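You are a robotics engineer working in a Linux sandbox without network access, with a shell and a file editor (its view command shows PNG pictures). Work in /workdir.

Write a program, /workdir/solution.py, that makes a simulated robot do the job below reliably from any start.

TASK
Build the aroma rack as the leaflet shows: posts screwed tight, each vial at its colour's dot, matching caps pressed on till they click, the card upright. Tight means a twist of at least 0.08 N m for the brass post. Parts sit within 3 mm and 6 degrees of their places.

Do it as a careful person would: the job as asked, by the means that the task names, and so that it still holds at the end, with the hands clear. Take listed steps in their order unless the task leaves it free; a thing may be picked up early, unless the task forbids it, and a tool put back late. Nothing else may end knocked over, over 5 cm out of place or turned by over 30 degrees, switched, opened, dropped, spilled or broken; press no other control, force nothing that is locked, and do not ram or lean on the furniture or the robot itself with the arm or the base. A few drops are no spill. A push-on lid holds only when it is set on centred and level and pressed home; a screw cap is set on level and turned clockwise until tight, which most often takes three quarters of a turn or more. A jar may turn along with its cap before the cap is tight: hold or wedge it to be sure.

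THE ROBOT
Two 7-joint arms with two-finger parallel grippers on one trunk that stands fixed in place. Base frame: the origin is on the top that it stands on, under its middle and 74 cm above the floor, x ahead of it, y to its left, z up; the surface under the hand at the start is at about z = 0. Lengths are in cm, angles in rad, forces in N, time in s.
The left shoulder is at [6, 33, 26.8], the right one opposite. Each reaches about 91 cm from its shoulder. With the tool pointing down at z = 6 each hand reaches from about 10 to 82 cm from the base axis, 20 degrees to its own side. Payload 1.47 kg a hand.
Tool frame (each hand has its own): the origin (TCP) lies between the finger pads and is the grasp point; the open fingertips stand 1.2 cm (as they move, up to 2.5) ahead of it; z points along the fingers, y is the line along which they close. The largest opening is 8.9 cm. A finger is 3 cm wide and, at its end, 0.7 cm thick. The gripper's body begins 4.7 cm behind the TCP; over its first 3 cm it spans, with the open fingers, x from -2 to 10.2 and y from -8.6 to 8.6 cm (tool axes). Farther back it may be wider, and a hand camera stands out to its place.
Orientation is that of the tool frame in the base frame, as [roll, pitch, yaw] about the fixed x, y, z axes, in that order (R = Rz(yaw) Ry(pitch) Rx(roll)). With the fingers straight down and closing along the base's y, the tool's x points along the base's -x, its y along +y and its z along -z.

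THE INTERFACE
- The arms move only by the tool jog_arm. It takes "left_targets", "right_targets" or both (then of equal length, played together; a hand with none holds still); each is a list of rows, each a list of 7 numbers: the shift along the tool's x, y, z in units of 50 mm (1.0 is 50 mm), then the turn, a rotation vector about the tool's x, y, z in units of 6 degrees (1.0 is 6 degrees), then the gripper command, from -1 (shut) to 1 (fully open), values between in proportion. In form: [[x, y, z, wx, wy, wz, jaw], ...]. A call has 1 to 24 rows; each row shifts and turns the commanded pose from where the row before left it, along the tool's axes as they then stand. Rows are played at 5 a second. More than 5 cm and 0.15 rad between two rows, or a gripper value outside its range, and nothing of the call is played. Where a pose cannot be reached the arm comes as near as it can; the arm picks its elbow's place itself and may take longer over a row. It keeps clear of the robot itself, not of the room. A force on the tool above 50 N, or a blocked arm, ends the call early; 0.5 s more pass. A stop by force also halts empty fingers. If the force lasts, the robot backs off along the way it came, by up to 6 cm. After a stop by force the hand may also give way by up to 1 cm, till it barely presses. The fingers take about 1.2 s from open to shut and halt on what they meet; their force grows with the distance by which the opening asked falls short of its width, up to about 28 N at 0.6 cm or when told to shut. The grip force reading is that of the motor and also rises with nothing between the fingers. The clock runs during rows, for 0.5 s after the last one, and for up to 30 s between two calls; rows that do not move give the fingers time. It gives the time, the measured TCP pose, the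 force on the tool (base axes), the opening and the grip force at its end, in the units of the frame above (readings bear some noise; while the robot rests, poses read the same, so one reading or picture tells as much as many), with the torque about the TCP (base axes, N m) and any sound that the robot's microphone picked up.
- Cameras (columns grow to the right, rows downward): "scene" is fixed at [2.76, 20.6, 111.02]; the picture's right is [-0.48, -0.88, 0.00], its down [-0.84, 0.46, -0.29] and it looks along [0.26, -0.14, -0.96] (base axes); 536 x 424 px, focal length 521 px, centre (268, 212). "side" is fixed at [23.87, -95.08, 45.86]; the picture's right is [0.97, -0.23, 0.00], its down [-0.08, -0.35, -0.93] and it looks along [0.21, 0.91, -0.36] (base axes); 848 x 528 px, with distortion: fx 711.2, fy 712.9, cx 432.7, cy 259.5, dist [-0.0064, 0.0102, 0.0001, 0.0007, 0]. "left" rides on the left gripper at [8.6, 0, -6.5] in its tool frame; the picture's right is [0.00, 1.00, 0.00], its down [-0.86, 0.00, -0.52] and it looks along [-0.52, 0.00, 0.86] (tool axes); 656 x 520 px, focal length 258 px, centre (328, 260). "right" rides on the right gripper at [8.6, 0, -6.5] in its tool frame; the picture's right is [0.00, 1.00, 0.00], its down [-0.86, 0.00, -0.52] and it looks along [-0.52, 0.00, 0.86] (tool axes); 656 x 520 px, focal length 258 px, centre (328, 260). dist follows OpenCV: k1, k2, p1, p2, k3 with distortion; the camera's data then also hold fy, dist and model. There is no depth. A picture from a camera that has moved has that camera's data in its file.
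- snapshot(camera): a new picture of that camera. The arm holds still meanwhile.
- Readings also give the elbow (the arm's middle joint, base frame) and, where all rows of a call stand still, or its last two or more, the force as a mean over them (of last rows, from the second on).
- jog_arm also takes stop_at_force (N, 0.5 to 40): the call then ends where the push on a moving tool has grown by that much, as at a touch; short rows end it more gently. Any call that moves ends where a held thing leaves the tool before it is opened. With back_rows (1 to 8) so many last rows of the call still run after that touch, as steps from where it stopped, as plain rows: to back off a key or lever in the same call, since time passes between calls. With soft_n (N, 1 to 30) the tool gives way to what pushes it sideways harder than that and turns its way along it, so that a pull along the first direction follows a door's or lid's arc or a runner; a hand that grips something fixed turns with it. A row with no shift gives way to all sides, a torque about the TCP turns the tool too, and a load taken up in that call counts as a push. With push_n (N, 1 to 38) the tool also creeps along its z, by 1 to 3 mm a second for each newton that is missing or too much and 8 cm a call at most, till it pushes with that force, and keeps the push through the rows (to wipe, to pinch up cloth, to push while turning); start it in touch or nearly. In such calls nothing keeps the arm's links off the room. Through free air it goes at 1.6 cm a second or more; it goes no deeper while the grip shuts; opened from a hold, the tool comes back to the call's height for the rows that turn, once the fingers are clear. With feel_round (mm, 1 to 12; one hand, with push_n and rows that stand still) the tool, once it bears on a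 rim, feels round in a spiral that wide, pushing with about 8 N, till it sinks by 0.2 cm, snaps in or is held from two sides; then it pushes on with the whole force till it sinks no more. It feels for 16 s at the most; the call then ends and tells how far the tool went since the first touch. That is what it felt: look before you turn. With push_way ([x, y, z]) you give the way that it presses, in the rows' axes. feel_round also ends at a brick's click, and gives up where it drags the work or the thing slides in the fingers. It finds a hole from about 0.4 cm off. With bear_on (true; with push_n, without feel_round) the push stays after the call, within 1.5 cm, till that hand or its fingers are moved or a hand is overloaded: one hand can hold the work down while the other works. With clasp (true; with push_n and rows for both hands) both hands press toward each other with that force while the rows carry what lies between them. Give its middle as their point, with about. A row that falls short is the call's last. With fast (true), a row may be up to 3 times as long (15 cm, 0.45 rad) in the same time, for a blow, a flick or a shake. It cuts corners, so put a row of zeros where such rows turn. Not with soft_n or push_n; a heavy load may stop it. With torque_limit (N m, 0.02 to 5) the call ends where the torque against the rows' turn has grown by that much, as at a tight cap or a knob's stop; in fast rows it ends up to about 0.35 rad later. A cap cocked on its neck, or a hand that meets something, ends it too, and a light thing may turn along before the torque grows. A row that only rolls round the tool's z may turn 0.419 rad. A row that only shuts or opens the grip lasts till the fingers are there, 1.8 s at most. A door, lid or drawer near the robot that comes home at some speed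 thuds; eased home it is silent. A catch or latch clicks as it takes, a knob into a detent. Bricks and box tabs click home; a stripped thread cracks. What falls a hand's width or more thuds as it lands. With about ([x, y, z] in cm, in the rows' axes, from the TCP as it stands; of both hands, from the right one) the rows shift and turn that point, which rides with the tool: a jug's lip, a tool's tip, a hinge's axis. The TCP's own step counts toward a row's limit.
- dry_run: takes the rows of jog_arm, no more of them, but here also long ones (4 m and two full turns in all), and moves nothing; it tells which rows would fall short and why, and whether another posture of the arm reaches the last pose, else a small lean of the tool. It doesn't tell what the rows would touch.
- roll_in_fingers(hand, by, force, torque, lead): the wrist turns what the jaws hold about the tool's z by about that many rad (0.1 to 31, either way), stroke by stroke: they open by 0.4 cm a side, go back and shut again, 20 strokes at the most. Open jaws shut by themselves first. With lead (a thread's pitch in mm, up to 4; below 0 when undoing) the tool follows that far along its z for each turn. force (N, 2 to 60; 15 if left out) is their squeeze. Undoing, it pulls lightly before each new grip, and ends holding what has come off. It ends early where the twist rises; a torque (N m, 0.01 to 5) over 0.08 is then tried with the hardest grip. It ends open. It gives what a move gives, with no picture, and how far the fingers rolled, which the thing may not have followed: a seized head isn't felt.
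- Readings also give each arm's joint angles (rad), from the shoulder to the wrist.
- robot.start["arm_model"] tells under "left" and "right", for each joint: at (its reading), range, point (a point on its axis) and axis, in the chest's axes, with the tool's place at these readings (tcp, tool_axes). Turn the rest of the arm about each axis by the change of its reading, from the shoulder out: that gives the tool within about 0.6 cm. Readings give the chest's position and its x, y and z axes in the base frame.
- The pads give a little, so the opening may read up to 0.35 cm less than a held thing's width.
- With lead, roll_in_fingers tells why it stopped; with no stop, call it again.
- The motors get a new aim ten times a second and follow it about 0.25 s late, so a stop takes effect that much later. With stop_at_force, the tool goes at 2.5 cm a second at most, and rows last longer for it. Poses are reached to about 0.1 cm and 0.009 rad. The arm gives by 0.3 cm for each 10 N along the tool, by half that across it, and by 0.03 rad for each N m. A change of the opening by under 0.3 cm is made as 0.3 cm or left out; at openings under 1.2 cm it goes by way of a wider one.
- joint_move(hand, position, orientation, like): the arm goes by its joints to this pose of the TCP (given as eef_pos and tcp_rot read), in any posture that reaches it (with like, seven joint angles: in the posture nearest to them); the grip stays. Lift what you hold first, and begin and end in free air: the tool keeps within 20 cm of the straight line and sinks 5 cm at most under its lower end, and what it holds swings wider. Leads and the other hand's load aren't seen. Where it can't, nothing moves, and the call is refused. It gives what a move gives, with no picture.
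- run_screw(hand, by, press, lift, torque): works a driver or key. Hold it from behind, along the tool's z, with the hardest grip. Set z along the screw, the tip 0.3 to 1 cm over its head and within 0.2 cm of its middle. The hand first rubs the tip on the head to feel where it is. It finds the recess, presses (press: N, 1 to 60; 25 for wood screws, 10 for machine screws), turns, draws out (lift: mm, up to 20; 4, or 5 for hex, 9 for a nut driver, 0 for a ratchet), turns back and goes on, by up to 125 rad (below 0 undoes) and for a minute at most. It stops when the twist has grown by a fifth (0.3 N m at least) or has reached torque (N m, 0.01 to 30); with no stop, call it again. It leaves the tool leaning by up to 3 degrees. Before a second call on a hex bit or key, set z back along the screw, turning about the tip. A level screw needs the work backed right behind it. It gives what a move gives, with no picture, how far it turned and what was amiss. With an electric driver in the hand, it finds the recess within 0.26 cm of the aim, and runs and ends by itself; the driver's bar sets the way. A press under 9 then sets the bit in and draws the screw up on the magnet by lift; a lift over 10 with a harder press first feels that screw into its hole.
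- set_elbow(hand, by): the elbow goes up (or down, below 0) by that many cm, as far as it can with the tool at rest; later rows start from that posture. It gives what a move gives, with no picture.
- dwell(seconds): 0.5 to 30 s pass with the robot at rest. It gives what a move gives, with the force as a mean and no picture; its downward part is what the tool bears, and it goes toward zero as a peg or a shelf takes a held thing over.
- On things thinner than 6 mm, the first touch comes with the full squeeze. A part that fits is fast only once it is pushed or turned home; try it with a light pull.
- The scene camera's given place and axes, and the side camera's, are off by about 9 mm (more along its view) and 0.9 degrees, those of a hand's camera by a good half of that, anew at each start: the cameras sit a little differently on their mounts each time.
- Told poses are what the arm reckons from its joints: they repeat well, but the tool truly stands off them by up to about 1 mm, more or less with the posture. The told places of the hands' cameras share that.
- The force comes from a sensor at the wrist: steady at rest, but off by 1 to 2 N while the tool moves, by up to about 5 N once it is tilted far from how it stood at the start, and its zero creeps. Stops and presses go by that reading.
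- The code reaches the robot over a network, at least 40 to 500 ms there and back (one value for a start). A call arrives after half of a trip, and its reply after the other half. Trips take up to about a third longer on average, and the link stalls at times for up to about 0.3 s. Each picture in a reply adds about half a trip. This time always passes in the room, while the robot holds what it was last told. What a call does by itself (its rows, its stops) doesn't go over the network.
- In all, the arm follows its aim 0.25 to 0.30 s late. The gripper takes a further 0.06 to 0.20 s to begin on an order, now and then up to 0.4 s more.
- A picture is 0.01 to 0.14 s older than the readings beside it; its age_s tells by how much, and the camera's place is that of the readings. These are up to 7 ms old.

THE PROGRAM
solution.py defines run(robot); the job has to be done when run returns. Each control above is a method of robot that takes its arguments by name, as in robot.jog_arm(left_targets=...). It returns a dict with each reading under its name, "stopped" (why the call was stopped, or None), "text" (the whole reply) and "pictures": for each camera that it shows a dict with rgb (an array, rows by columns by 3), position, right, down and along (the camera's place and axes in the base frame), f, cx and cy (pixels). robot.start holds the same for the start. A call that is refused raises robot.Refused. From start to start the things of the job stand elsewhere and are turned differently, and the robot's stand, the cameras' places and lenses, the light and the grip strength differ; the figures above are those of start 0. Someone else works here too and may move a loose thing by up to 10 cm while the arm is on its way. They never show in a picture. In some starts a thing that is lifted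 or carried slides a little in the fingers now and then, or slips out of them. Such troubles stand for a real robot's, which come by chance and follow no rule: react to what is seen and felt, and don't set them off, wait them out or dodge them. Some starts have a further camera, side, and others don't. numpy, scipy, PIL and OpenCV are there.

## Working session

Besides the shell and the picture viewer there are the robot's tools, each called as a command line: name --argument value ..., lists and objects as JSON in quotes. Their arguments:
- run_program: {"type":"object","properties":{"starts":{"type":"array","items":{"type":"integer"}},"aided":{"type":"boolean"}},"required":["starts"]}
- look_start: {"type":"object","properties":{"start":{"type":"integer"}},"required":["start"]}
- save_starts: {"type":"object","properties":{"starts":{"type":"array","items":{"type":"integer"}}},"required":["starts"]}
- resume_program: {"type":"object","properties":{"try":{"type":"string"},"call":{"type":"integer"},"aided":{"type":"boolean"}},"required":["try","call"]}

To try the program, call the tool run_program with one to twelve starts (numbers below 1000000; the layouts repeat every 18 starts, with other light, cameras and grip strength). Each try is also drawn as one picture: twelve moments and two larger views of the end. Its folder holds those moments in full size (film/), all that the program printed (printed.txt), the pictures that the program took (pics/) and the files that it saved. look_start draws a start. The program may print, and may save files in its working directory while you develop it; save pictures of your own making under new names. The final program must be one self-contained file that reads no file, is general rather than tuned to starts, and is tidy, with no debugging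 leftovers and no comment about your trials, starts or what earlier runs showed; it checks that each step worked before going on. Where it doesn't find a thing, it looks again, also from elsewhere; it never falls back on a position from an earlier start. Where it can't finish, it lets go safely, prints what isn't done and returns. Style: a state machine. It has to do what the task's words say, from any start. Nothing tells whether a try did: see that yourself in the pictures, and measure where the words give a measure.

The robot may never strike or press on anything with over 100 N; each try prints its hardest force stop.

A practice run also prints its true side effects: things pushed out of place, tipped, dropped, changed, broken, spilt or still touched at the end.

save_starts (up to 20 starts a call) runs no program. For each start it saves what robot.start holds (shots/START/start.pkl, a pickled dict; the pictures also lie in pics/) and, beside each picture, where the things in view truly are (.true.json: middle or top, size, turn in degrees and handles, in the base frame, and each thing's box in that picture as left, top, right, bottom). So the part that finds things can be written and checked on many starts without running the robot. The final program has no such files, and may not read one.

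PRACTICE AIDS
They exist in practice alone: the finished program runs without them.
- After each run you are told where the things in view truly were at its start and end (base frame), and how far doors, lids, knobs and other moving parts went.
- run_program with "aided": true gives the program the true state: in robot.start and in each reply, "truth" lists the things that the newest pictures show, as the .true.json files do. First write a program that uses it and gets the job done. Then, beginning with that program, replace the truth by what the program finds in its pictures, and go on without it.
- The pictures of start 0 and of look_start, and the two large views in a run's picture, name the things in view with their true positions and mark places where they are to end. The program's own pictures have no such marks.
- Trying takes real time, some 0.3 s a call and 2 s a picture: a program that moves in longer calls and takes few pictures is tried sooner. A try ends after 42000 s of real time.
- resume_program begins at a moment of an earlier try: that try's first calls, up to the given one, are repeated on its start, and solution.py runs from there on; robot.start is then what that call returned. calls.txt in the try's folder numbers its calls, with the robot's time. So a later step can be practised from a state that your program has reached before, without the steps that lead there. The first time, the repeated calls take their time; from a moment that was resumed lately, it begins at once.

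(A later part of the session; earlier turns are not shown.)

View /workdir/v/a.png

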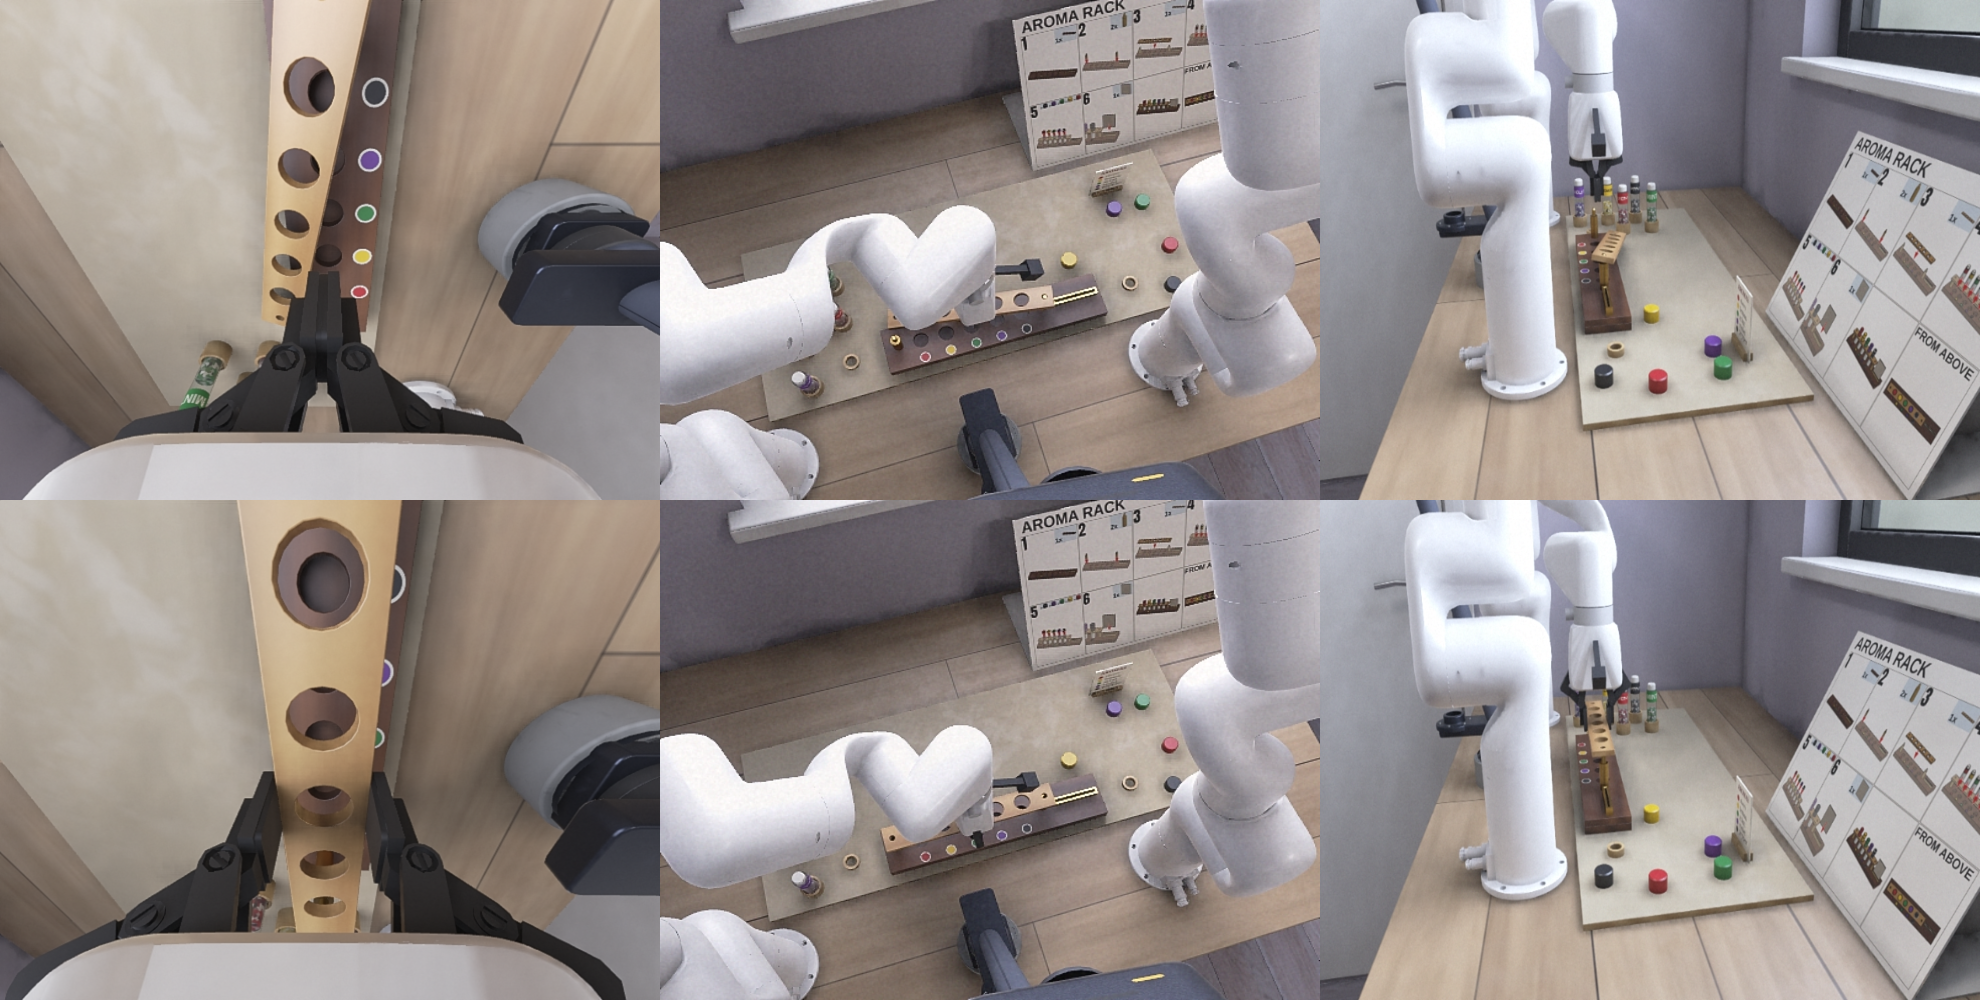

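```bash
cd /workdir && cat src/d_plan.py src/h_eyes.py
```

```text
# ---------------------------------------------------------------------------------------------
# Planning
# ---------------------------------------------------------------------------------------------

PARKED = np.array([1.6, 0.2, -1.7, 0.7, 0.0, 1.7, 0.0])
SINGULAR, JOINT_WEIGHTS, MOST_LEGS = 0.15, (1, 1, 1, 1, 0.7, 0.7, 0.4), 1500
POSTURE_STYLES = ((0, 0, 0), (0.9, -0.8, 0), (-0.9, 0.8, 0), (0, 0, 1.3), (0, 0, -1.3))


class Trouble(Exception):
    """A step did not go as planned; the state machine decides what to do about it."""


class NoWay(Trouble):
    """An arm cannot get where it should; it has not moved against anything."""


class Lost(Trouble):
    """A part is not where it was thought to be."""

    def __init__(self, part, why):
        super().__init__(f"the {part.name} {why}")
        self.part = part


class Hopeless(Trouble):
    """Trying again would not help."""


class Planner:
    """Finds postures and ways that keep an arm, its hand and its load clear of everything."""

    def __init__(self, start, world):
        chest = np.array(start["chest position"], float)
        self.arms = {hand: Arm(start["arm_model"][hand], chest) for hand in HANDS}
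        self.world, self.columns = world, []
        for arm in self.arms.values():
            x, y, _ = arm.foot
            world.feet += [cylinder(FOOT_RADIUS + 0.1, 1.4, x, y), box((6, 6.4, 5), x - 6.7, y, 1.2)]
            self.columns.append(cylinder(COLUMN_RADIUS, 20, x, y))
        world.frame += self.columns
        self.random = np.random.default_rng(0)
        posture, arm = np.array([start["left_joint angles"]], float), self.arms["left"]
        spheres = np.vstack([arm.spheres(posture)[0], place_spheres(arm.tool(posture)[0], hand_spheres(OPEN))])
        world.least_y = max(world.least_y, (spheres[:, 1] + spheres[:, 3]).max() - 58.9)

    def hand_gaps(self, tools, opening, without=()):
        """The hand's gaps to the ground and to everything else that stands still."""
        spheres = place_spheres(tools, hand_spheres(opening))
        others = np.minimum(clearance(self.world.things(without), spheres, 2.0),
                            clearance(self.world.frame + self.world.room(), spheres, 3.0) - 0.7)
        return clearance(self.world.ground(), spheres, 2.0), others

    def arm_gap(self, hand, postures, opening, other=PARKED):
        """What is left of the margins between the arm and the robot, the room and the things."""
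        arm, other_arm = self.arms[hand], self.arms[OTHER[hand]]
        links = arm.spheres(postures)
        gripper = hand_spheres(opening)
        gripper = np.vstack([gripper[gripper[:, 3] > 0.6], (0, 0, 1, 1.8)])
        wrist, gripper = links[:, arm.link_of >= 5], place_spheres(arm.tool(postures), gripper)
        far = np.concatenate([wrist, gripper], 1)
        moving = np.concatenate([links[:, (arm.link_of > 1) & (arm.link_of < 5)], far], 1)
        opposite = np.vstack([other_arm.spheres(other[None])[0],
                              apply(other_arm.tool(other[None])[0], [(3, 0, -5)]).ravel().tolist() + [10]])

        def least(a, b):
            apart = np.linalg.norm(a[:, :, None, :3] - b[:, None, :, :3], axis=-1)
            return (apart - a[:, :, None, 3] - b[:, None, :, 3]).min((1, 2))

        return np.min([
            clearance(self.world.room(), moving) - 1.5,
            clearance(self.world.ground() + self.world.things(), links[:, arm.link_of >= 3]) - 1.5,
            clearance(self.columns, wrist) - 3.9, clearance(self.columns, gripper) - 2.6,
            clearance(MAST, moving) - 1.5, least(far, links[:, arm.link_of <= 2]) - 2.6,
            least(moving, opposite[None]) - 3.2], 0)

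    def postures(self, hand, ways, opening):
        """Follows each way (a row of tool poses) with the arm: the first posture and its cost."""
        arm = self.arms[hand]
        best, costs = np.zeros((len(ways), 7)), np.full(len(ways), np.inf)
        for style in POSTURE_STYLES:
            todo = np.flatnonzero(costs > 1.0)
            if not len(todo):
                break
            seeds = arm.guess(ways[todo, 0])
            seeds[:, [0, 2, 4]] += style
            first, good = arm.solve(ways[todo, 0], seeds, 24, 0.14, 0.0 if any(style) else 0.3)
            chain = [first]
            for step in range(1, ways.shape[1]):
                posture, arrived = arm.solve(ways[todo, step], chain[-1], 8, 0.03)
                good &= arrived & (np.abs(posture - chain[-1]).max(1) < 0.6)
                chain.append(posture)
            if not good.any():
                continue
            todo, chain = todo[good], np.stack(chain, 1)[good]
            free = self.arm_gap(hand, chain.reshape(-1, 7), opening).reshape(len(todo), -1).min(1)
            slack = np.minimum(chain - arm.low, arm.high - chain).min(1)
            cost = (3 * np.maximum(0, 0.25 - slack).sum(1) + 2 * np.maximum(0, 0.6 - slack[:, 6])
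                    + 0.3 * np.abs(chain[:, 0, 2]) + 0.15 * np.abs(chain[:, 0, 4])
                    + 2 * np.maximum(0, 0.25 - np.abs(chain[:, :, 5]).min(1))
                    + 0.3 * np.maximum(0, 3 - free) + 3 * (free < 0.55))
            cost[free < 0] = np.inf
            better = cost < costs[todo]
            best[todo[better]], costs[todo[better]] = chain[better, 0], cost[better]
        return best, costs

    def travel_gap(self, hand, postures, opening, load, other):
        """What is left of the wider margins that hold while the arm travels."""
        spheres, without = hand_spheres(opening), ()
        if load is not None:
            part, in_hand = load
            spheres, without = np.vstack([spheres, place_spheres(in_hand, COVERS[part.kind])]), (part,)
        spheres = place_spheres(self.arms[hand].tool(postures), spheres)
        solids = self.world.ground() + self.world.things(without) + self.world.frame + self.world.room()
        return np.minimum(clearance(solids, spheres, 3.0) - 2.5,
                          self.arm_gap(hand, postures, opening, other) - 1.5)

    def is_free(self, hand, a, b, *state):
        """Whether a straight joint move keeps the margins that its ends have, or leads out of a tight spot."""
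        shares = np.linspace(0, 1, 3 + int(np.abs(b - a).max() / 0.04))
        line = a + shares[:, None] * (b - a)
        needed = max(min(*self.travel_gap(hand, np.array([a, b]), *state), 0) - 0.3, -2.4)
        for postures in (line[::6], line):
            gaps = self.travel_gap(hand, postures, *state)
            if (gaps < np.minimum(needed, np.maximum.accumulate(gaps) - 0.05)).any():
                return False
        return True

    def route(self, hand, start, goal, trail, *state):
        """Postures to pass on straight joint moves from start to goal; the trail is how the arm came to the start."""
        nodes, checked = np.array([start, goal]), {}

        def is_free(leg):
            if leg not in checked:
                checked[leg] = self.is_free(hand, *nodes[list(leg)], *state)
            return checked[leg]

        if is_free((0, 1)):
            return self.split(hand, nodes)
        for extra in self.stopovers(hand, nodes, trail, *state):
            nodes = np.vstack([nodes, extra])
            spans = np.abs((nodes - nodes[:, None]) * JOINT_WEIGHTS).max(-1) + 0.5
            while len(checked) < MOST_LEGS:
                spans[tuple(zip(*(leg for leg, free in checked.items() if not free)))] = np.inf
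                before, chain = dijkstra(spans, indices=0, return_predecessors=True)[1], [1]
                while chain[0] > 0:
                    chain.insert(0, before[chain[0]])
                if chain[0] < 0:
                    break
                if all(map(is_free, sorted(zip(chain, chain[1:]), key=min))):
                    return self.split(hand, nodes[chain])
        raise NoWay(f"the {hand} arm has no free way")

    def stopovers(self, hand, ends, trail, *state):
        """Batches of free postures: first along the trail and above the ends, then ever wider around the line."""
        arm, least = self.arms[hand], min(self.travel_gap(hand, ends, *state).min(), 0)
        tools = np.array([shifted(tool, shift) for tool in arm.tool(ends) for shift in (
            6 * EZ, 14 * EZ, 12 * EZ + 10 * EX, 10 * unit(tool[:3, 3] - arm.foot) + 5 * EZ)])
        postures, tightest = np.vstack([arm.solve(tools, np.repeat(ends, 4, 0), 10, 0.15)[0], *trail[-3:]]), -2.0
        for spread in (0.25, 0.4, 0.55, 0.7, 0.85) * 4:
            free = self.travel_gap(hand, postures, *state) > max(least, tightest) - 0.05
            yield postures[free & (np.abs(postures[:, [1, 5]]).min(1) > SINGULAR)]
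            postures = ends[0] + self.random.random((16, 1)) * (ends[1] - ends[0])
            postures += self.random.normal(0, spread, postures.shape)
            postures[::2, 2] = 0.5 - postures[::2, 0]
            postures, tightest = np.clip(postures, arm.low + 0.2, arm.high - 0.2), -0.6

    def split(self, hand, postures):
        """Halves each leg until the tool keeps close to a straight line on it."""
        result = []
        for a, b in zip(postures, postures[1:]):
            shares = np.linspace(0, 1, 13)[:, None]
            places = self.arms[hand].tool(a + shares * (b - a))[:, :3, 3]
            off_line = np.linalg.norm(places - places[0] - shares * (places[-1] - places[0]), axis=1).max()
            sinking = min(places[0, 2], places[-1, 2]) - places[:, 2].min()
            middles = a + shares[[6, 5, 7, 4, 8]] * (b - a)
            middle = middles[np.argmax(np.minimum(np.abs(middles[:, 1]), SINGULAR))]
            result += self.split(hand, [a, middle, b]) if off_line > 16 or sinking > 3.5 else [b]
        return result



# ---------------------------------------------------------------------------------------------
# Looking
# ---------------------------------------------------------------------------------------------

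CAMERA, SIGHT = np.array([8.6, 0, -6.5]), unit([-0.27, 0, 0.96])
# Where the right hand looks over its half of the table (x, y, yaw in degrees); the left mirrors it.
SURVEY = ((32, -36, 0), (28, -46, 90), (26, -18, -90), (24, -8, 0), (42, -12, 0), (30, -10, 100))
# Places on the right that the survey shows badly or not at all; those on the left mirror them.
NOOKS = ((2, -20), (4, -46), (-6, -32), (14, -52), (12, -24), (12, 0), (34, -52), (54, -20), (54, 0))
# From which sides each camera looks at the base to be calibrated (yaw, pitch, roll in degrees).
CALIBRATION = ((-100, 22, 0), (-100, -22, 0), (0, 0, 25), (0, 0, -25), (100, 22, 0), (100, -22, 0))
# From which merit on a part counts as seen, and as seen beyond doubt.
SURE, CLEAR = 0.4, 0.8
SHIFTS = symmetric(*np.arange(0.55, 10.5, 0.55))


def camera_pose(picture):
    axes = np.array([picture["right"], picture["down"], picture["along"]], float).T
    return pose(picture["position"], Rotation.from_matrix(axes).as_matrix())


def aimed_at(point, rotation, distance):
    return pose(point - rotation @ (CAMERA + distance * SIGHT), rotation)


class Eyes:
    """Takes pictures with the hand cameras and keeps the world's poses true to them."""

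    def __init__(self, body):
        self.body, self.planner, self.world = body, body.planner, body.planner.world
        self.mounts = {hand: np.eye(4) for hand in HANDS}
        self.tool_from_camera = {hand: inverse(camera_pose(body.reading["pictures"][hand])) @ body.tool(hand)
                                 for hand in HANDS}

    def snap(self, hand):
        picture = self.body.robot.snapshot(camera=hand)["pictures"][hand]
        told = camera_pose(picture)
        return View(picture, told, hand, told @ self.tool_from_camera[hand], self.body.opening(hand), self.mounts)

    def visit(self, hands, tools, costs):
        """Takes a picture from the cheapest of the tool poses that a hand gets to; gives [view] or []."""
        body, tools, options = self.body, np.array(tools), []
        free = np.flatnonzero(np.min(self.planner.hand_gaps(tools, OPEN), 0) > 1.9)
        free = free[np.argsort(np.asarray(costs)[free], kind="stable")[:40]]
        for hand in hands if len(free) else ():
            postures, strain = self.planner.postures(hand, tools[free, None], OPEN)
            effort = 0.1 * np.abs(postures - body.posture(hand)).max(1) + 0.4 * body.is_parked(hand)
            options += [(cost, hand, tools[index], posture) for cost, index, posture
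                        in zip(strain + effort + np.asarray(costs)[free], free, postures) if cost < np.inf]
        for _, hand, tool, posture in sorted(options, key=lambda option: option[0])[:2]:
            try:
                body.reach(hand, tool, posture, OPEN)
            except NoWay as trouble:
                note("visit", trouble)
                continue
            return [self.snap(hand)]
        note("no view", hands, tools[0, :3, 3])
        return []

    def survey(self, hand, lean=-15):
        side, views = 1 if hand == "right" else -1, []
        for x, y, yaw in SURVEY:
            tools = [pose((x, (y + inward) * side, 24), tool_down(yaw * side * DEG, lean * DEG))
                     for inward in (0, 4, 8, 12)]
            views += self.visit([hand], tools, 0.1 * np.arange(4))
        return views

    def calibrate(self, views):
        """Finds how the cameras sit on the hands by looking at the base from many sides."""
        world, close = self.world, []
        target = apply(world.base.pose, (ROW_X, 0, BASE[2]))
        for hand in sorted(HANDS, key=self.body.is_parked):
            bearing = heading(target - self.planner.arms[hand].foot)
            for yaw, pitch, roll in CALIBRATION:
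                tools = [aimed_at(target, tool_down(bearing + (yaw + swing) * DEG, pitch * share * DEG,
                                                    roll * share * DEG), distance)
                         for distance, share, swing in itertools.product((18, 22), (1, 0.6), (0, 20, -20))]
                close += self.visit([hand], tools, 0.1 * np.arange(len(tools)))
        frame, doubt = world.base.pose, doubt_of(1, 0.6, 0.06, 0.05)
        for _ in range(3):
            frame = fit(OUTLINES["base"], frame, views + close, doubt, WIDE, calibrate=MOUNT_DOUBT)
        score = merit(world.base, frame, close or views, [])
        note("calibrated", score, len(close), *[np.r_[m[:3, 3], turn_vector(m[:3, :3]) / DEG] for m in self.mounts.values()],
             part=world.base, frame=frame)
        if score < 0.6:
            self.mounts.update({hand: np.eye(4) for hand in HANDS})
            raise Trouble("the cameras could not be calibrated")
        world.set_base(frame)
        self.confirm(world.base, close or views)

    def look_at(self, point, earlier=(), without=(), axis=None, distances=(15, 19, 24)):
        """A close, unhindered view of the point, from another side than the earlier views and across the axis."""
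        tools = np.array([aimed_at(point, tool_down(yaw * DEG, pitch * DEG), distance) for distance in distances
                          for yaw in range(0, 360, 30) for pitch in (-30, -15, 0, 15)])
        eyes = (tools @ (*CAMERA, 1))[:, :3]
        sights = unit(eyes - point)
        costs = 0.04 * np.linalg.norm(eyes - point, axis=1) + 2 * np.maximum(0, 0.85 - sights[:, 2])
        for view in earlier:
            costs += 3 * np.maximum(0, 0.7 - np.linalg.norm(sights - unit(view.frame[:3, 3] - point), axis=1))
        if axis is not None:
            costs += 2 * np.abs(sights @ axis)
        around = point + np.vstack([np.zeros(3), 1.5 * np.eye(3)[:2], -1.5 * np.eye(3)[:2]])
        solids = [solid for solid in self.world.things(without) + self.world.frame + self.world.room()
                  if solid.distance(point) < 25]
        costs += [0.6 * np.any([solid.hides(around, eye) for solid in solids] or [[False]], 0).sum() for eye in eyes]
        return self.visit(HANDS, tools, costs)

    def study(self, part):
        """Looks closely at a part from two sides and fits it afresh; tells whether it is there."""
        views, fallen, axis = [], is_fallen(part), part.pose[:3, 2]
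        if part.kind == "cap":
            axis = unit(np.cross(EZ, axis))
        for _ in range(2):
            views += self.look_at(middle_of(part), views, [part], axis if fallen else None)
        if fallen and views:
            part.pose = best_fallen(part, [part.pose], views, self.world, self.world.things([part]))
        self.review(views, [part])
        return bool(views) and (self.confirm(part, views) or self.detect([part], views, middle_of(part)))

    def appearance(self, part):
        """The part's outline and what may hide it; base and rail count as one once they are joined."""
        world = self.world
        if part is world.base and world.rail.seat is not None:
            return OUTLINES["rack"], world.things([world.base, world.rail])
        if part is world.card and world.slot_near(part.pose) is None:
            return OUTLINES["dotted card"], world.things([part])
        return OUTLINES[part.kind], world.things([part])

    def fitted(self, part, frame, views):
        """Fits a resting part from the given pose: how well that holds, and the pose found."""
        outline, hiders = self.appearance(part)
        if part.kind == "card" and self.world.slot_near(frame) is not None:
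            return fit_card_in_slot(self.world.slot_near(frame), views, hiders)
        if part.kind not in PAINTED:
            loose = tilt(frame) > 0.7 * DEG
            doubt = doubt_of(0.3, 0.05 if loose else 0.005, 0.01 if loose else 0.0005, 0.03)
            frame = fit(outline, frame, views, doubt, hiders=hiders)
            if part is self.world.card:
                frame = laid_flat(frame, self.world)
        elif is_fallen(part):
            frame = fit_lying(outline, frame, middle_of(part, frame), views, NEAR, hiders, 0.02, 0.01)
        else:
            frame = fit(outline, frame, views, doubt_of(0.4, 0.005, 0.003, 1e-3), hiders=hiders)
        return merit(part, frame, views, hiders, outline), frame

    def refit(self, part, views):
        """Fits a resting part again from where it was: how well that holds, and its pose.

        Base and rail still fit fairly well after a shift along their length, so such shifts are tried too.
        """
        score, frame = self.fitted(part, part.pose, views)
        if part.kind in ("base", "rail") and SURE / 3 < score < CLEAR:
            other = max((self.fitted(part, frame @ pose(shift * EX), views) for shift in SHIFTS),
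                        key=lambda found: found[0])
            if other[0] > max(SURE, score + 0.06):
                return other
        return score, frame

    def confirm(self, part, views, least=SURE):
        """Moves a resting part to where the views show it; tells whether it is about where it was."""
        score, frame = self.refit(part, views)
        note("confirm", part.name, score, frame[:3, 3] - part.pose[:3, 3], part=part, frame=frame)
        moved = length(middle_of(part, frame) - middle_of(part))
        if score > least:
            self.world.place(part, frame)
        return score > least and moved < 1.5

    def in_view(self, part, views):
        """How much of the part's outline the views should show."""
        (outline, hiders), farthest = self.appearance(part), 28 + 0.5 * SHAPES[part.kind][0].half[0]
        return max([len(outline.seen(part.pose, view, hiders)[0]) / len(outline.points) for view in views
                    if length(view.frame[:3, 3] - middle_of(part)) < farthest], default=0)

    def review(self, views, without):
        """Brings the board and the loose parts up to date that the views show well; notes those that are gone."""
        world = self.world
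        if views:
            world.board = fit(OUTLINES["board"], world.board, views, doubt_of(0.03, 1e-3, 1e-4, 3e-4), CLOSE,
                              hiders=world.things())
        for part in world.parts:
            if part not in without and part.pose is not None and part.seat is None and self.in_view(part, views) > 0.45:
                score, frame = self.refit(part, views)
                if score > SURE:
                    world.place(part, frame)
                elif score < SURE / 2:
                    note("doubt", part.name, score, part=part, frame=part.pose)
                    part.doubted = True

    def detect(self, parts, views, around=None, fallen=True):
        """Searches the views for parts of one kind, all over or around a point; tells whether all were found."""
        world, kind = self.world, parts[0].kind
        top = TopView() if around is None else patch_around(around, 16 + SHAPES[kind][0].half[0])
        for part in parts:
            if part.pose is not None:
                part.last = middle_of(part)
            world.place(part, None)
        if kind not in PAINTED:
            finder = {"base": find_base, "rail": find_rail, "card": find_card}[kind]
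            world.place(parts[0], finder(views, world, top))
        else:
            frames = find_standing(parts, views, world, top)
            found = allot(parts, frames, views, world)
            for group in [parts] if kind == "post" else [[part] for part in parts]:
                if fallen and (kind == "post" or found.get(group[0], (0,))[0] < 0.55):
                    frames += find_fallen(group, views, world, top)
            for part, (score, frame) in (allot(parts, frames, views, world) if fallen else found).items():
                note("detect", part.name, score, frame[:3, 3], part=part, frame=frame) if score < 0.55 or len(parts) == 1 else None
                world.place(part, frame if score > SURE else None)
                part.doubted = score < 0.55
        return all(part.pose is not None for part in parts)

    def seek(self, part):
        """Looks for a part: where it was last, then all over the table, then in every nook."""
        last, views = part.last if part.pose is None else middle_of(part), []
        if last is not None:
            last = np.array([*last[:2], 1.5])
            for distances in ((26, 30), (26, 30), (20, 26, 32)):
                views += self.look_at(last, views, [part], distances=distances)
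                if len(views) > 1 and self.detect([part], views, last):
                    return
            for hand in sorted(HANDS, key=self.body.is_parked):
                views = self.survey(hand, -5)
                if views and self.detect([part], views):
                    return
        side = 1 if part.kind in ("cap", "card") else -1
        for x, y in [(x, y * mirror) for mirror in (side, -side) for x, y in NOOKS]:
            point = np.array([x, y, 1.0])
            views = self.look_at(point, distances=(22, 28, 34))
            views += self.look_at(point, views, distances=(22, 28, 34))
            if views and self.detect([part], views, point):
                return
        raise Hopeless(f"the {part.name} is nowhere to be seen")
```

```bash
cd /workdir && cat dev/p16.py dev/p18.py dev/tail.py dev/note.py; grep -n "def " src/g_find.py
```

```text
def drop_card(job, rng):
    w, body, hands, part = job.world, job.body, job.hands, job.world.card
    grips = hands.grips
    carry = grips.carry(part, [(0.0, part.pose)], SEAT_GRIPS['card'])
    part.seat, part.done = None, False
    hands.approach(part, carry); hands.lift(); hand = carry.hand
    stand, slot = w.card_slots()
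    for _ in range(30):
        share = rng.choice([0.0, rng.uniform(0, 0.25), rng.uniform(0, 1), rng.uniform(0, 1)])
        flip = flat_pose(0, 0, 0, math.pi * rng.integers(2))
        frame = flat_pose(*((1 - share) * stand + share * slot)[:3, 3] + (*rng.normal(0, 0.2 + 6 * min(share, 1 - share), 2), 0), heading(stand[:3, 0]) + share * rng.uniform(-1.5, 1.5)) @ flip
        frame = shifted(frame, EZ * (rng.uniform(4.2, 6.5) if share == 0 else rng.uniform(6, 10)))
        while grips.room_for(part, frame[None], 3.0)[0] < 2.6 and frame[2, 3] < 25: frame = shifted(frame, EZ)
        ways = grips.open_ways(part, [(0.0, frame)], carry.grip)
        if not ways: continue
        way = grips.best_way(hand, [x._replace(rise=0.1) for x in ways], carry.grip.opening)
        if way.cost < np.inf: break
    else:
        hands.put_back(); return
    body.reach(hand, way.tool, way.posture)
    body.jaw[hand] = 1.6
    toward = unit((slot - frame)[:3, 3] * (1, 1, 0)) if share else 0
    body.load[hand] = None
    part.last, part.pose = middle_of(part, frame), None
    body.move(hand, shifted(body.aim[hand], 4 * toward + 2.5 * EZ), speed=10, settle=3)
    body.rest(2.0)
    note('DROP', f'{share:.2f}', frame[:3, 3], [(t['centre'], t['yaw'], t['tilt'], t['foot_top_z']) for t in body.robot._r.snapshot(camera='scene').get('truth', []) if 'card' in t['name']])

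def run(robot):
    job = Job(Spy(robot)); TRUTH['eyes'] = job.eyes; w, body, hands = job.world, job.body, job.hands
    plain, drops, rng = job.insert, [0], np.random.default_rng(int(robot.start['right_eef_pos'][0] * 100))
    def insert():
        part, hand = job.part, hands.hand
        if part.kind == 'vial' and sum(not v.done for v in w.vials) == 1 and drops[0] < 3:
            drops[0] += 1
            spot = apply(w.board, (rng.uniform(-7, 3), rng.uniform(26, 31), 0))
            frame = axis_pose((*spot[:2], 6.0), EZ + 0.25 * level(rng.uniform(0, 6.3)))
            ways = hands.grips.open_ways(part, [(0.0, frame)], job.carry.grip)
            way = hands.grips.best_way(hand, [x._replace(rise=0.1) for x in ways], job.carry.grip.opening) if ways else None
            if way and way.cost < np.inf:
                body.reach(hand, way.tool, way.posture)
                part.pose = hands.held_pose()
                body.set_jaw(hand, 5.0); body.move(hand, shifted(body.aim[hand], 8 * EZ)); body.set_jaw(hand, 0.0); body.rest(2)
                note('DROP vial', frame[:3, 3], [(apply(inverse(w.board), t['centre']), t['yaw'], t['tilt']) for t in body.robot._r.snapshot(camera='scene').get('truth', []) if NAMES[part.colour] in t['name']])
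                body.load[hand] = None; part.last, part.pose = middle_of(part, frame), None
                raise Lost(part, 'has slipped out of the fingers')
        return plain()
    job.insert = insert
    job.run(); note('END')
    job.survey = job.choose
    for trial in range(4):
        if not all(p.done for p in w.parts): break
        job.tries.clear(); job.hemmed_in.clear(); job.hands.grips.avoid.clear(); job.hands.grips.failures.clear()
        try:
            drop_card(job, rng)
        except Trouble as trouble:
            note('HARNESS', trouble); job.part, job.trouble, job.failed = w.card, trouble, None; w.card.doubted = True; job.survey = job.recover
        job.run(); note('END', w.card.done); job.survey = job.choose

def run(robot):
    spy = Spy(robot); spy.start = dict(robot.start)
    spy.start['pictures'] = {h: robot.snapshot(camera=h)['pictures'][h] for h in HANDS}
    job = Job(spy); TRUTH['eyes'] = job.eyes
    plain = job.choose
    def choose():
        job.world.base.done = True
        if all(p.done for p in job.world.posts): return job.stop
        return plain()
    job.choose = choose
    job.run(); note('END')

def run(robot):
    job = Job(Spy(robot)); TRUTH['eyes'] = job.eyes
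    job.run(); note('END')

import pickle, os, sys
np.set_printoptions(precision=2, suppress=True, linewidth=200)
TRUTH = {}
NAMES = dict(zip(COLOURS, ('cherry', 'lemon', 'mint', 'violet', 'pepper')))
class Spy:
    def __init__(self, robot):
        self._r = robot; self.start = robot.start; self.Refused = robot.Refused; self.n = 0; self.t = 0; self.pics = 0
        TRUTH['spy'] = self
    def __getattr__(self, name):
        f = getattr(self._r, name)
        def g(**k):
            self.n += 1; self.pics += name == 'snapshot'
            try: r = f(**k)
            except self.Refused as e:
                if name == 'joint_move':
                    b = TRUTH['eyes'].body
                    note('REFUSED', k['hand'], 'from', b.posture(k['hand']), 'like', np.array(k['like']), 'at', np.array(k['position']), 'other', b.posture(OTHER[k['hand']]), b.opening(k['hand']))
                raise
            self.t = r.get('t', self.t)
            if r.get('truth'): TRUTH['now'] = r['truth']
            if name == 'snapshot' and 'eyes' in TRUTH:
                e = TRUTH['eyes']; h = k['camera']; p = dict(r['pictures'][h]); p['rgb'] = cv2.imencode('.png', np.asarray(p['rgb']))[1]
                with open('state.pkl', 'ab') as f_:
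                    pickle.dump(dict(n=self.pics, hand=h, pic=p, mounts=dict(e.mounts), tfc=e.tool_from_camera[h], opening=e.body.opening(h), board=e.world.board,
                        poses={q.name: q.pose for q in e.world.parts}, seats={q.name: q.seat for q in e.world.parts}, truth=r.get('truth'), load=e.body.load[h] and (e.body.load[h][0].name, e.body.load[h][1]),
                        q={x: e.body.posture(x) for x in HANDS}), f_)
            return r
        return g
def note(*a, part=None, frame=None):
    extra = ''
    if part is not None and 'now' in TRUTH:
        name = {'vial': NAMES.get(part.colour), 'cap': part.colour}.get(part.kind, part.kind)
        c = middle_of(part, frame)
        ts = [t for t in TRUTH['now'] if name in t['name']]
        if ts:
            t = min(ts, key=lambda t: length(c - t['centre'])); extra = f"| err {c - t['centre']} tilt {t['tilt']} est {tilt(frame)/DEG:.1f}"
            if a[0] == 'in hand':
                b = TRUTH['eyes'].body; h = [h for h in HANDS if b.load[h]][0]; extra += f" true in hand {apply(inverse(b.tool(h)), t['centre'])}"
    s = TRUTH.get('spy')
    if s is None: return
    with open('log.txt', 'a') as f_:
        print(' '.join(str(y) for y in [f'[{s.n} {s.t:.0f}s p{s.pics}]', *[f'{x:.2f}' if isinstance(x, (float, np.floating)) else x for x in a], extra]).replace('\n', ''), file=f_)

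def sound(body):
    known = ('left_', 'right_', 'chest', 't:')
    return ' | '.join(l for l in body.reading['text'].splitlines() if not l.startswith(known) and not l.startswith('stopped in row'))
23:    def __init__(self, low=TABLE_LOW, high=TABLE_HIGH, step=0.15):
28:    def lay(self, view, image, height):
39:    def edge_field(self, views, height):
50:    def match(self, field, outline, yaw=0.0):
62:    def rings(self, field, radius):
65:    def peaks(self, scores, count, apart=1.2, least=0.0):
70:    def read(self, scores, points):
74:    def rows(self, combs, count, yaws):
86:    def colour_map(self, views, colour, height):
95:def patch_around(point, reach):
99:def middle_of(part, frame=None):
104:def is_fallen(part):
108:def nearest_views(views, point, count, hiders=()):
113:def doubt_of(shift, rise, lean, spin):
117:def fit_lying(outline, frame, middle, views, reaches, hiders=(), rise=0.3, lean=0.15):
123:def colour_share(part, frame, views, hiders=(), colour=None):
142:def find_board(views):
160:def find_base(views, world, top):
181:def dot_colours(base, views):
195:def bedded(part, frame, world):
204:def find_rail(views, world, top):
230:def fit_card_in_slot(slot, views, hiders, across=0.06):
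240:def find_card(views, world, top):
251:def dot_rows(view, top):
267:def count_dots(frame, views, hiders):
279:def find_fallen_card(views, world, top):
286:    def hovering(frame):
306:def laid_flat(frame, world):
315:def pin_evidence(frame, views, hiders):
327:def filling_evidence(frame, views, hiders):
336:def hollow_evidence(frame, views, hiders):
354:def end_for_end(part, frame):
359:def merit(part, frame, views, hiders, outline=None, by_colour=False):
373:def colour_spots(part, views, world, top, heights):
388:def free_spots(spots, world, parts, height):
395:def find_standing(parts, views, world, top):
413:def fallen_guesses(part, spot, views, world):
442:def rested(part, frame, world):
456:def best_fallen(part, starts, views, world, hiders):
460:    def fits(frame):
465:    def evidence(frame):
480:def find_fallen(parts, views, world, top):
490:def allot(parts, frames, views, world):
```

```bash
cd /workdir && cat src/c_world.py; sed -n '/^def find_rail/,/^def [a-z_]*(/p' src/g_find.py
```

```text
# ---------------------------------------------------------------------------------------------
# The kit, the work board and the room
# ---------------------------------------------------------------------------------------------
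# A part's frame has its origin in the middle of its foot and z up; x runs along the base (toward
# the card slot), the rail and the card.

BOARD = np.array([32.0, 80.0, 0.9])
BOARD_TOP = BOARD[2]
BOARD_CUPS = [(-2.5, 25), (-5.5, 32), (4.5, 25), (-12.5, 32), (1.5, 32)]
BOARD_RINGS = [(-10.4, 25), (-10.4, -25)]
BOARD_CARD_STAND = (9.5, -28)
CUP_RADIUS, CUP_HEIGHT, RING_RADIUS, RING_HEIGHT = 1.72, 2.2, 1.33, 1.0
CARD_STAND = np.array([1.5, 6.0, 1.2])

BASE = np.array([38.0, 7.8, 2.2])
RAIL = np.array([28.0, 4.0, 0.9])
CARD = np.array([7.0, 0.3, 9.0])
# The card's coloured dots, which both of its faces bear, and their radius.
CARD_DOTS, CARD_DOT_RADIUS = np.array([(2.13, CARD[1] / 2, 6.6 - 1.1 * row) for row in range(5)]), 0.4
HOLES = 4.4 * np.arange(-2, 3)
HOLE_RADIUS, PIN_HOLE_RADIUS, PIN_HOLE_X = 1.275, 0.42, 12.6
ROW_X, ROW_Y, DOT_Y, DOT_Z = -4.0, 0.3, -2.81, 2.265
DOT_RADIUS, DOT_RIM_RADIUS, POCKET_DEPTH = 0.65, 0.87, 1.0
STUD_RADIUS, STUD_HEIGHT = 0.3, 1.0
SLOT_X, HOLDER = 14.38, np.array([7.96, 1.18, 1.18])
POST_RADIUS, POST_SHOULDER, PIN_RADIUS, PIN_TOP, POST_LENGTH = 0.79, 4.2, 0.385, 5.2, 5.6
VIAL_RADIUS, BAND, STOPPER_RADIUS, STOPPER, VIAL_LENGTH = 1.21, (6.28, 8.48), 0.96, (8.65, 9.6), 9.7
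CAP_RADIUS, CAP_BORE, CAP_RIM, CAP_HEIGHT, CAP_SEAT = 1.33, 1.0, 1.74, 1.85, 8.58
HEIGHTS = {"base": BASE[2], "rail": RAIL[2], "card": CARD[2], "post": POST_LENGTH, "vial": VIAL_LENGTH,
           "cap": CAP_HEIGHT}
COLOURS = ("red", "yellow", "green", "purple", "black")


class Solid:
    """A box, or a cylinder about its z, given by its middle's pose and its half sizes."""

    def __init__(self, frame, half, is_round=False):
        self.frame, self.half, self.is_round = frame, np.array(half, float), is_round
        self.extent = np.abs(frame[:3, :3]) @ self.half
        self.ball = (*frame[:3, 3], length(self.half))

    def moved(self, frame):
        return Solid(frame @ self.frame, self.half, self.is_round)

    def distance(self, points):
        local = (points - self.frame[:3, 3]) @ self.frame[:3, :3]
        if self.is_round:
            beyond = np.stack([np.hypot(local[..., 0], local[..., 1]), np.abs(local[..., 2])], -1)
            beyond -= self.half[1:]
        else:
            beyond = np.abs(local) - self.half
        return np.linalg.norm(np.maximum(beyond, 0), axis=-1) + np.minimum(beyond.max(-1), 0)

    def hides(self, points, eye, slack=0.04):
        """Which of the points lie behind the solid as seen from the eye."""
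        start = (points - self.frame[:3, 3]) @ self.frame[:3, :3]
        way = (eye - self.frame[:3, 3]) @ self.frame[:3, :3] - start + 1e-9
        half = self.half - slack
        a, b = (-half - start) / way, (half - start) / way
        enter, leave = np.minimum(a, b), np.maximum(a, b)
        if self.is_round:
            square = (way[:, :2] ** 2).sum(1)
            nearest = -(start * way)[:, :2].sum(1) / square
            chord = (half[0] ** 2 - (start[:, :2] ** 2).sum(1)) / square + nearest ** 2
            chord = np.sign(chord) * np.sqrt(np.abs(chord))
            enter[:, 0], leave[:, 0] = nearest - chord, nearest + chord
        return np.maximum(enter.max(1), 0) < np.minimum(leave.min(1), 1)


def near_sight(solids, points, eye):
    """Those of the solids that come near enough to the lines from the points to the eye to hide any."""
    balls, middle = np.array([solid.ball for solid in solids]), points.mean(0)
    offsets, way = balls[:, :3] - middle, eye - middle
    offsets -= np.outer(np.clip(offsets @ way / (way @ way), 0, 1), way)
    spread = np.linalg.norm(points - middle, axis=1).max()
    return itertools.compress(solids, np.linalg.norm(offsets, axis=1) < balls[:, 3] + spread)


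def box(size, x=0.0, y=0.0, z=0.0):
    return Solid(pose((x, y, z + size[2] / 2)), np.array(size) / 2)


def cylinder(radius, height, x=0.0, y=0.0, z=0.0):
    return Solid(pose((x, y, z + height / 2)), (radius, radius, height / 2), True)


def clearance(solids, spheres, limit=6.0):
    """The least gap between the solids and each set of spheres, at most the limit."""
    points, radii = spheres[..., :3].reshape(-1, 3), spheres[..., 3].ravel()
    gaps = np.full(len(points), limit)
    pad = radii + limit
    low, high = points.min(0) - pad.max(), points.max(0) + pad.max()
    for solid in solids:
        middle = solid.frame[:3, 3]
        if (middle + solid.extent < low).any() or (middle - solid.extent > high).any():
            continue
        near = np.flatnonzero(points[:, 2] - pad < middle[2] + solid.extent[2])
        for axis in (1, 0):
            near = near[np.abs(points[near, axis] - middle[axis]) < pad[near] + solid.extent[axis]]
        gaps[near] = np.minimum(gaps[near], solid.distance(points[near]) - radii[near])
    return gaps.reshape(spheres.shape[:-1]).min(-1)


def place_spheres(frames, spheres):
    """The spheres as they stand in each of the frames."""
    centres = np.swapaxes(frames[..., :3, :3] @ spheres[:, :3].T, -1, -2) + frames[..., None, :3, 3]
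    return np.concatenate([centres, np.broadcast_to(spheres[:, 3:], centres.shape[:-1] + (1,))], -1)


def sphere_grid(xs, ys, zs, radius):
    return np.array([point + (radius,) for point in itertools.product(xs, ys, zs)], float)


SHAPES = {
    "base": [box(BASE), box(HOLDER, SLOT_X, ROW_Y, BASE[2])] + [
        cylinder(STUD_RADIUS, STUD_HEIGHT, ROW_X + x, ROW_Y, BASE[2]) for x in (-PIN_HOLE_X, PIN_HOLE_X)],
    "rail": [box(RAIL)],
    "card": [box(CARD)],
    "post": [cylinder(POST_RADIUS, POST_SHOULDER), cylinder(PIN_RADIUS, POST_LENGTH)],
    "vial": [cylinder(VIAL_RADIUS, BAND[1]), cylinder(STOPPER_RADIUS, STOPPER[1])],
    "cap": [cylinder(CAP_RADIUS, CAP_RIM)]}
COVERS = {
    "base": sphere_grid(np.linspace(-18.5, 18.5, 32), (-3.4, 0, 3.4), (0.6, 1.6), 0.6),
    "rail": sphere_grid(np.linspace(-13.6, 13.6, 30), (-1.55, 1.55), (0.45,), 0.45),
    "card": sphere_grid(np.linspace(-3.3, 3.3, 7), (0,), np.linspace(0.2, 8.8, 6), 0.2),
    "post": sphere_grid((0,), (0,), np.linspace(0.8, 4.8, 6), POST_RADIUS),
    "vial": sphere_grid((0,), (0,), np.linspace(1.2, 8.5, 8), VIAL_RADIUS),
    "cap": np.array([tuple(0.45 * level(a))[:2] + (0.92, 0.92) for a in np.arange(6) * 60 * DEG])}
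MAST = [cylinder(5.2, 5.5), cylinder(4.2, 10), box((20, 6.4, 3.8), -2.5, 0, 9.4),
        Solid(axis_pose((-8.4, 0, 40), (-13.8, 0, 56)), (2.5, 2.5, 30), True),
        box((24, 22, 40), -12, 0, 68)]


class Part:
    """One part of the kit; pose is None while its place is unknown."""

    def __init__(self, kind, colour=None, number=None):
        self.kind, self.colour, self.pose = kind, colour, None
        self.name = " ".join(str(word) for word in (colour, kind, number) if word)
        self.last = self.seat = None
        self.done = self.doubted = False

    def unseat(self):
        self.seat, self.done, self.doubted = None, False, True

    def solids(self):
        return [] if self.pose is None else [solid.moved(self.pose) for solid in SHAPES[self.kind]]


class World:
    """What is known about the places of the parts, the board and the room around it."""

    def __init__(self):
        self.board, self.least_y, self.frame, self.feet = None, -13.0, list(MAST), []
        self.base, self.rail, self.card = Part("base"), Part("rail"), Part("card")
        self.posts = [Part("post", number=number) for number in (1, 2)]
        self.vials = [Part("vial", colour) for colour in COLOURS]
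        self.caps = [Part("cap", colour) for colour in COLOURS]
        self.parts = [self.base, *self.posts, self.rail, *self.vials, *self.caps, self.card]
        self.dots = None

    def set_base(self, frame):
        """Places the base and every part that is seated on it."""
        self.base.pose = frame
        for part in self.parts:
            if part.seat is not None:
                part.pose = None if frame is None else frame @ part.seat

    def place(self, part, frame):
        if part is self.base:
            self.set_base(frame)
        part.pose, part.doubted = frame, False

    def free_seats(self, part):
        """Where the part may go, as poses on the base."""
        if part.kind == "post":
            seats = [flat_pose(ROW_X + x, ROW_Y, BASE[2]) for x in (-PIN_HOLE_X, PIN_HOLE_X)]
            return [seat for seat in seats if not any(np.array_equal(post.seat, seat) for post in self.posts)]
        if part.kind == "rail":
            return [flat_pose(ROW_X, ROW_Y, BASE[2] + POST_SHOULDER)]
        if part.kind == "card":
            return [flat_pose(SLOT_X, ROW_Y, BASE[2])]
        height = BASE[2] - POCKET_DEPTH + (CAP_SEAT if part.kind == "cap" else 0)
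        return [flat_pose(ROW_X + HOLES[self.dots.index(part.colour)], ROW_Y, height)]

    def seat_under(self, part):
        """The free seat in which the part stands already, if there is one."""
        for seat in self.free_seats(part):
            off = inverse(self.base.pose @ seat) @ part.pose
            if length(off[:2, 3]) < 0.35 and off[2, 3] < 0.7 and tilt(off) < 7 * DEG:
                return seat
        return None

    def card_slots(self):
        """The card's poses in its stand on the board and in its slot on the base."""
        stand = self.board @ flat_pose(*BOARD_CARD_STAND, BOARD_TOP, -math.pi / 2)
        return [stand] + ([] if self.base.pose is None else [self.base.pose @ self.free_seats(self.card)[0]])

    def slot_near(self, frame):
        """The slot in which a card at this pose stands, whichever face it shows; None if there is none."""
        for slot in self.card_slots():
            off = inverse(slot) @ frame
            if length(off[:3, 3]) < 1.0 and min(abs(off[0, 0]), off[2, 2]) > math.cos(10 * DEG):
                return slot
        return None

    def on_board(self, points, inset=0.0):
        local = apply(inverse(self.board), points)
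        return (np.abs(local[..., :2]) < BOARD[:2] / 2 - inset).all(-1)

    def is_perched(self, part):
        """Whether the part is a post that lies across the board's edge."""
        ends = apply(part.pose, [-0.8 * EZ, (POST_LENGTH + 0.8) * EZ])
        return part.kind == "post" and is_lying(part.pose) and self.on_board(ends).sum() == 1

    def floor(self, points):
        """The height of what bears a thing at these places: the base, the board or the table."""
        heights = np.where(self.on_board(points), BOARD_TOP, 0.0)
        if self.base.pose is None:
            return heights
        on_base = (np.abs(apply(inverse(self.base.pose), points)[..., :2]) < BASE[:2] / 2).all(-1)
        return np.where(on_base, self.base.pose[2, 3] + BASE[2], heights)

    def ground(self):
        table = [box((400, 400, 20), z=-20)]
        return table + ([box((44, 100, 12), 32, -3)] if self.board is None else [box(BOARD).moved(self.board)])

    def holders(self):
        if self.board is None:
            return []
        solids = [cylinder(CUP_RADIUS, CUP_HEIGHT, x, y, BOARD_TOP) for x, y in BOARD_CUPS]
        solids += [cylinder(RING_RADIUS, RING_HEIGHT, x, y, BOARD_TOP) for x, y in BOARD_RINGS]
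        solids.append(box(CARD_STAND, *BOARD_CARD_STAND, BOARD_TOP))
        return [solid.moved(self.board) for solid in solids]

    def around_board(self, solids):
        """The solids placed around the board, or around all its likely places while it is unseen."""
        boards = [flat_pose(29, y, 0) for y in (self.least_y, 9)] if self.board is None else [self.board]
        return [solid.moved(board) for board in boards for solid in solids]

    def walls(self):
        return self.around_board([box((200, 20, 200), 0, 72), box((20, 300, 200), 49)])

    def room(self):
        """The walls, the sill, the leaflet and its prop."""
        slope = turn(EY * math.atan2(14.6, 26.5))
        leaflet = Solid(pose(np.array([24.7, -38.5, 13.25]) + slope @ (4, 0, 0), slope), (4.2, 22, 15.6))
        return self.walls() + self.around_board([box((12, 150, 6), 39, -49, 30), leaflet, box((16, 44, 12), 32, -38.5)])

    def things(self, without=()):
        return self.feet + self.holders() + [s for part in self.parts if part not in without for s in part.solids()]

def find_rail(views, world, top):
    """Looks in all views together, then in each by itself, which also finds a rail that leans on something."""
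    outline, hiders, found = OUTLINES["rail"], world.things([world.rail]), []
    pockets = apply(world.base.pose, [(ROW_X + x, ROW_Y, 0) for x in HOLES])
    free = np.all([np.linalg.norm((top.points - pocket)[..., :2], axis=-1) > 1.5 for pocket in pockets], 0)
    starts = [(world.base.pose @ world.free_seats(world.rail)[0], views)]
    for group in [views] + [[view] for view in nearest_views(views, top.points.mean((0, 1)), 4)]:
        for floor in (BOARD_TOP, 0.4, 0.0, 2.0, BOARD_TOP + BASE[2]):
            rings = top.rings(top.edge_field(group, floor + RAIL[2]), HOLE_RADIUS) * free
            rows = top.rows([(rings, 0.0)], 2, np.arange(180) * DEG)
            starts += [(shifted(frame, floor * EZ), group) for _, frame in rows]
        while starts:
            frame, seen_in = starts.pop()
            near = nearest_views(views, frame[:3, 3], 5) or views
            if seen_in is not views:
                frame = fit(outline, frame, seen_in, doubt_of(1.0, 1.0, 0.1, 0.05), WIDE[2:], hiders=hiders)
            frame = fit(outline, frame, near, doubt_of(1.0, 0.4, 0.05, 0.05), hiders=hiders)
            score, amount = support(outline, frame, near, hiders)
            sunk = bedded(world.rail, frame, world)[2, 3] - frame[2, 3] > 0.5
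            found.append((0.0 if sunk else score * min(1, amount / 0.6), frame))
        score, frame = max(found, key=lambda entry: entry[0])
        if score > 0.7:
            break
    return bedded(world.rail, frame, world) if score > 0.45 else None


def fit_card_in_slot(slot, views, hiders, across=0.06):
```

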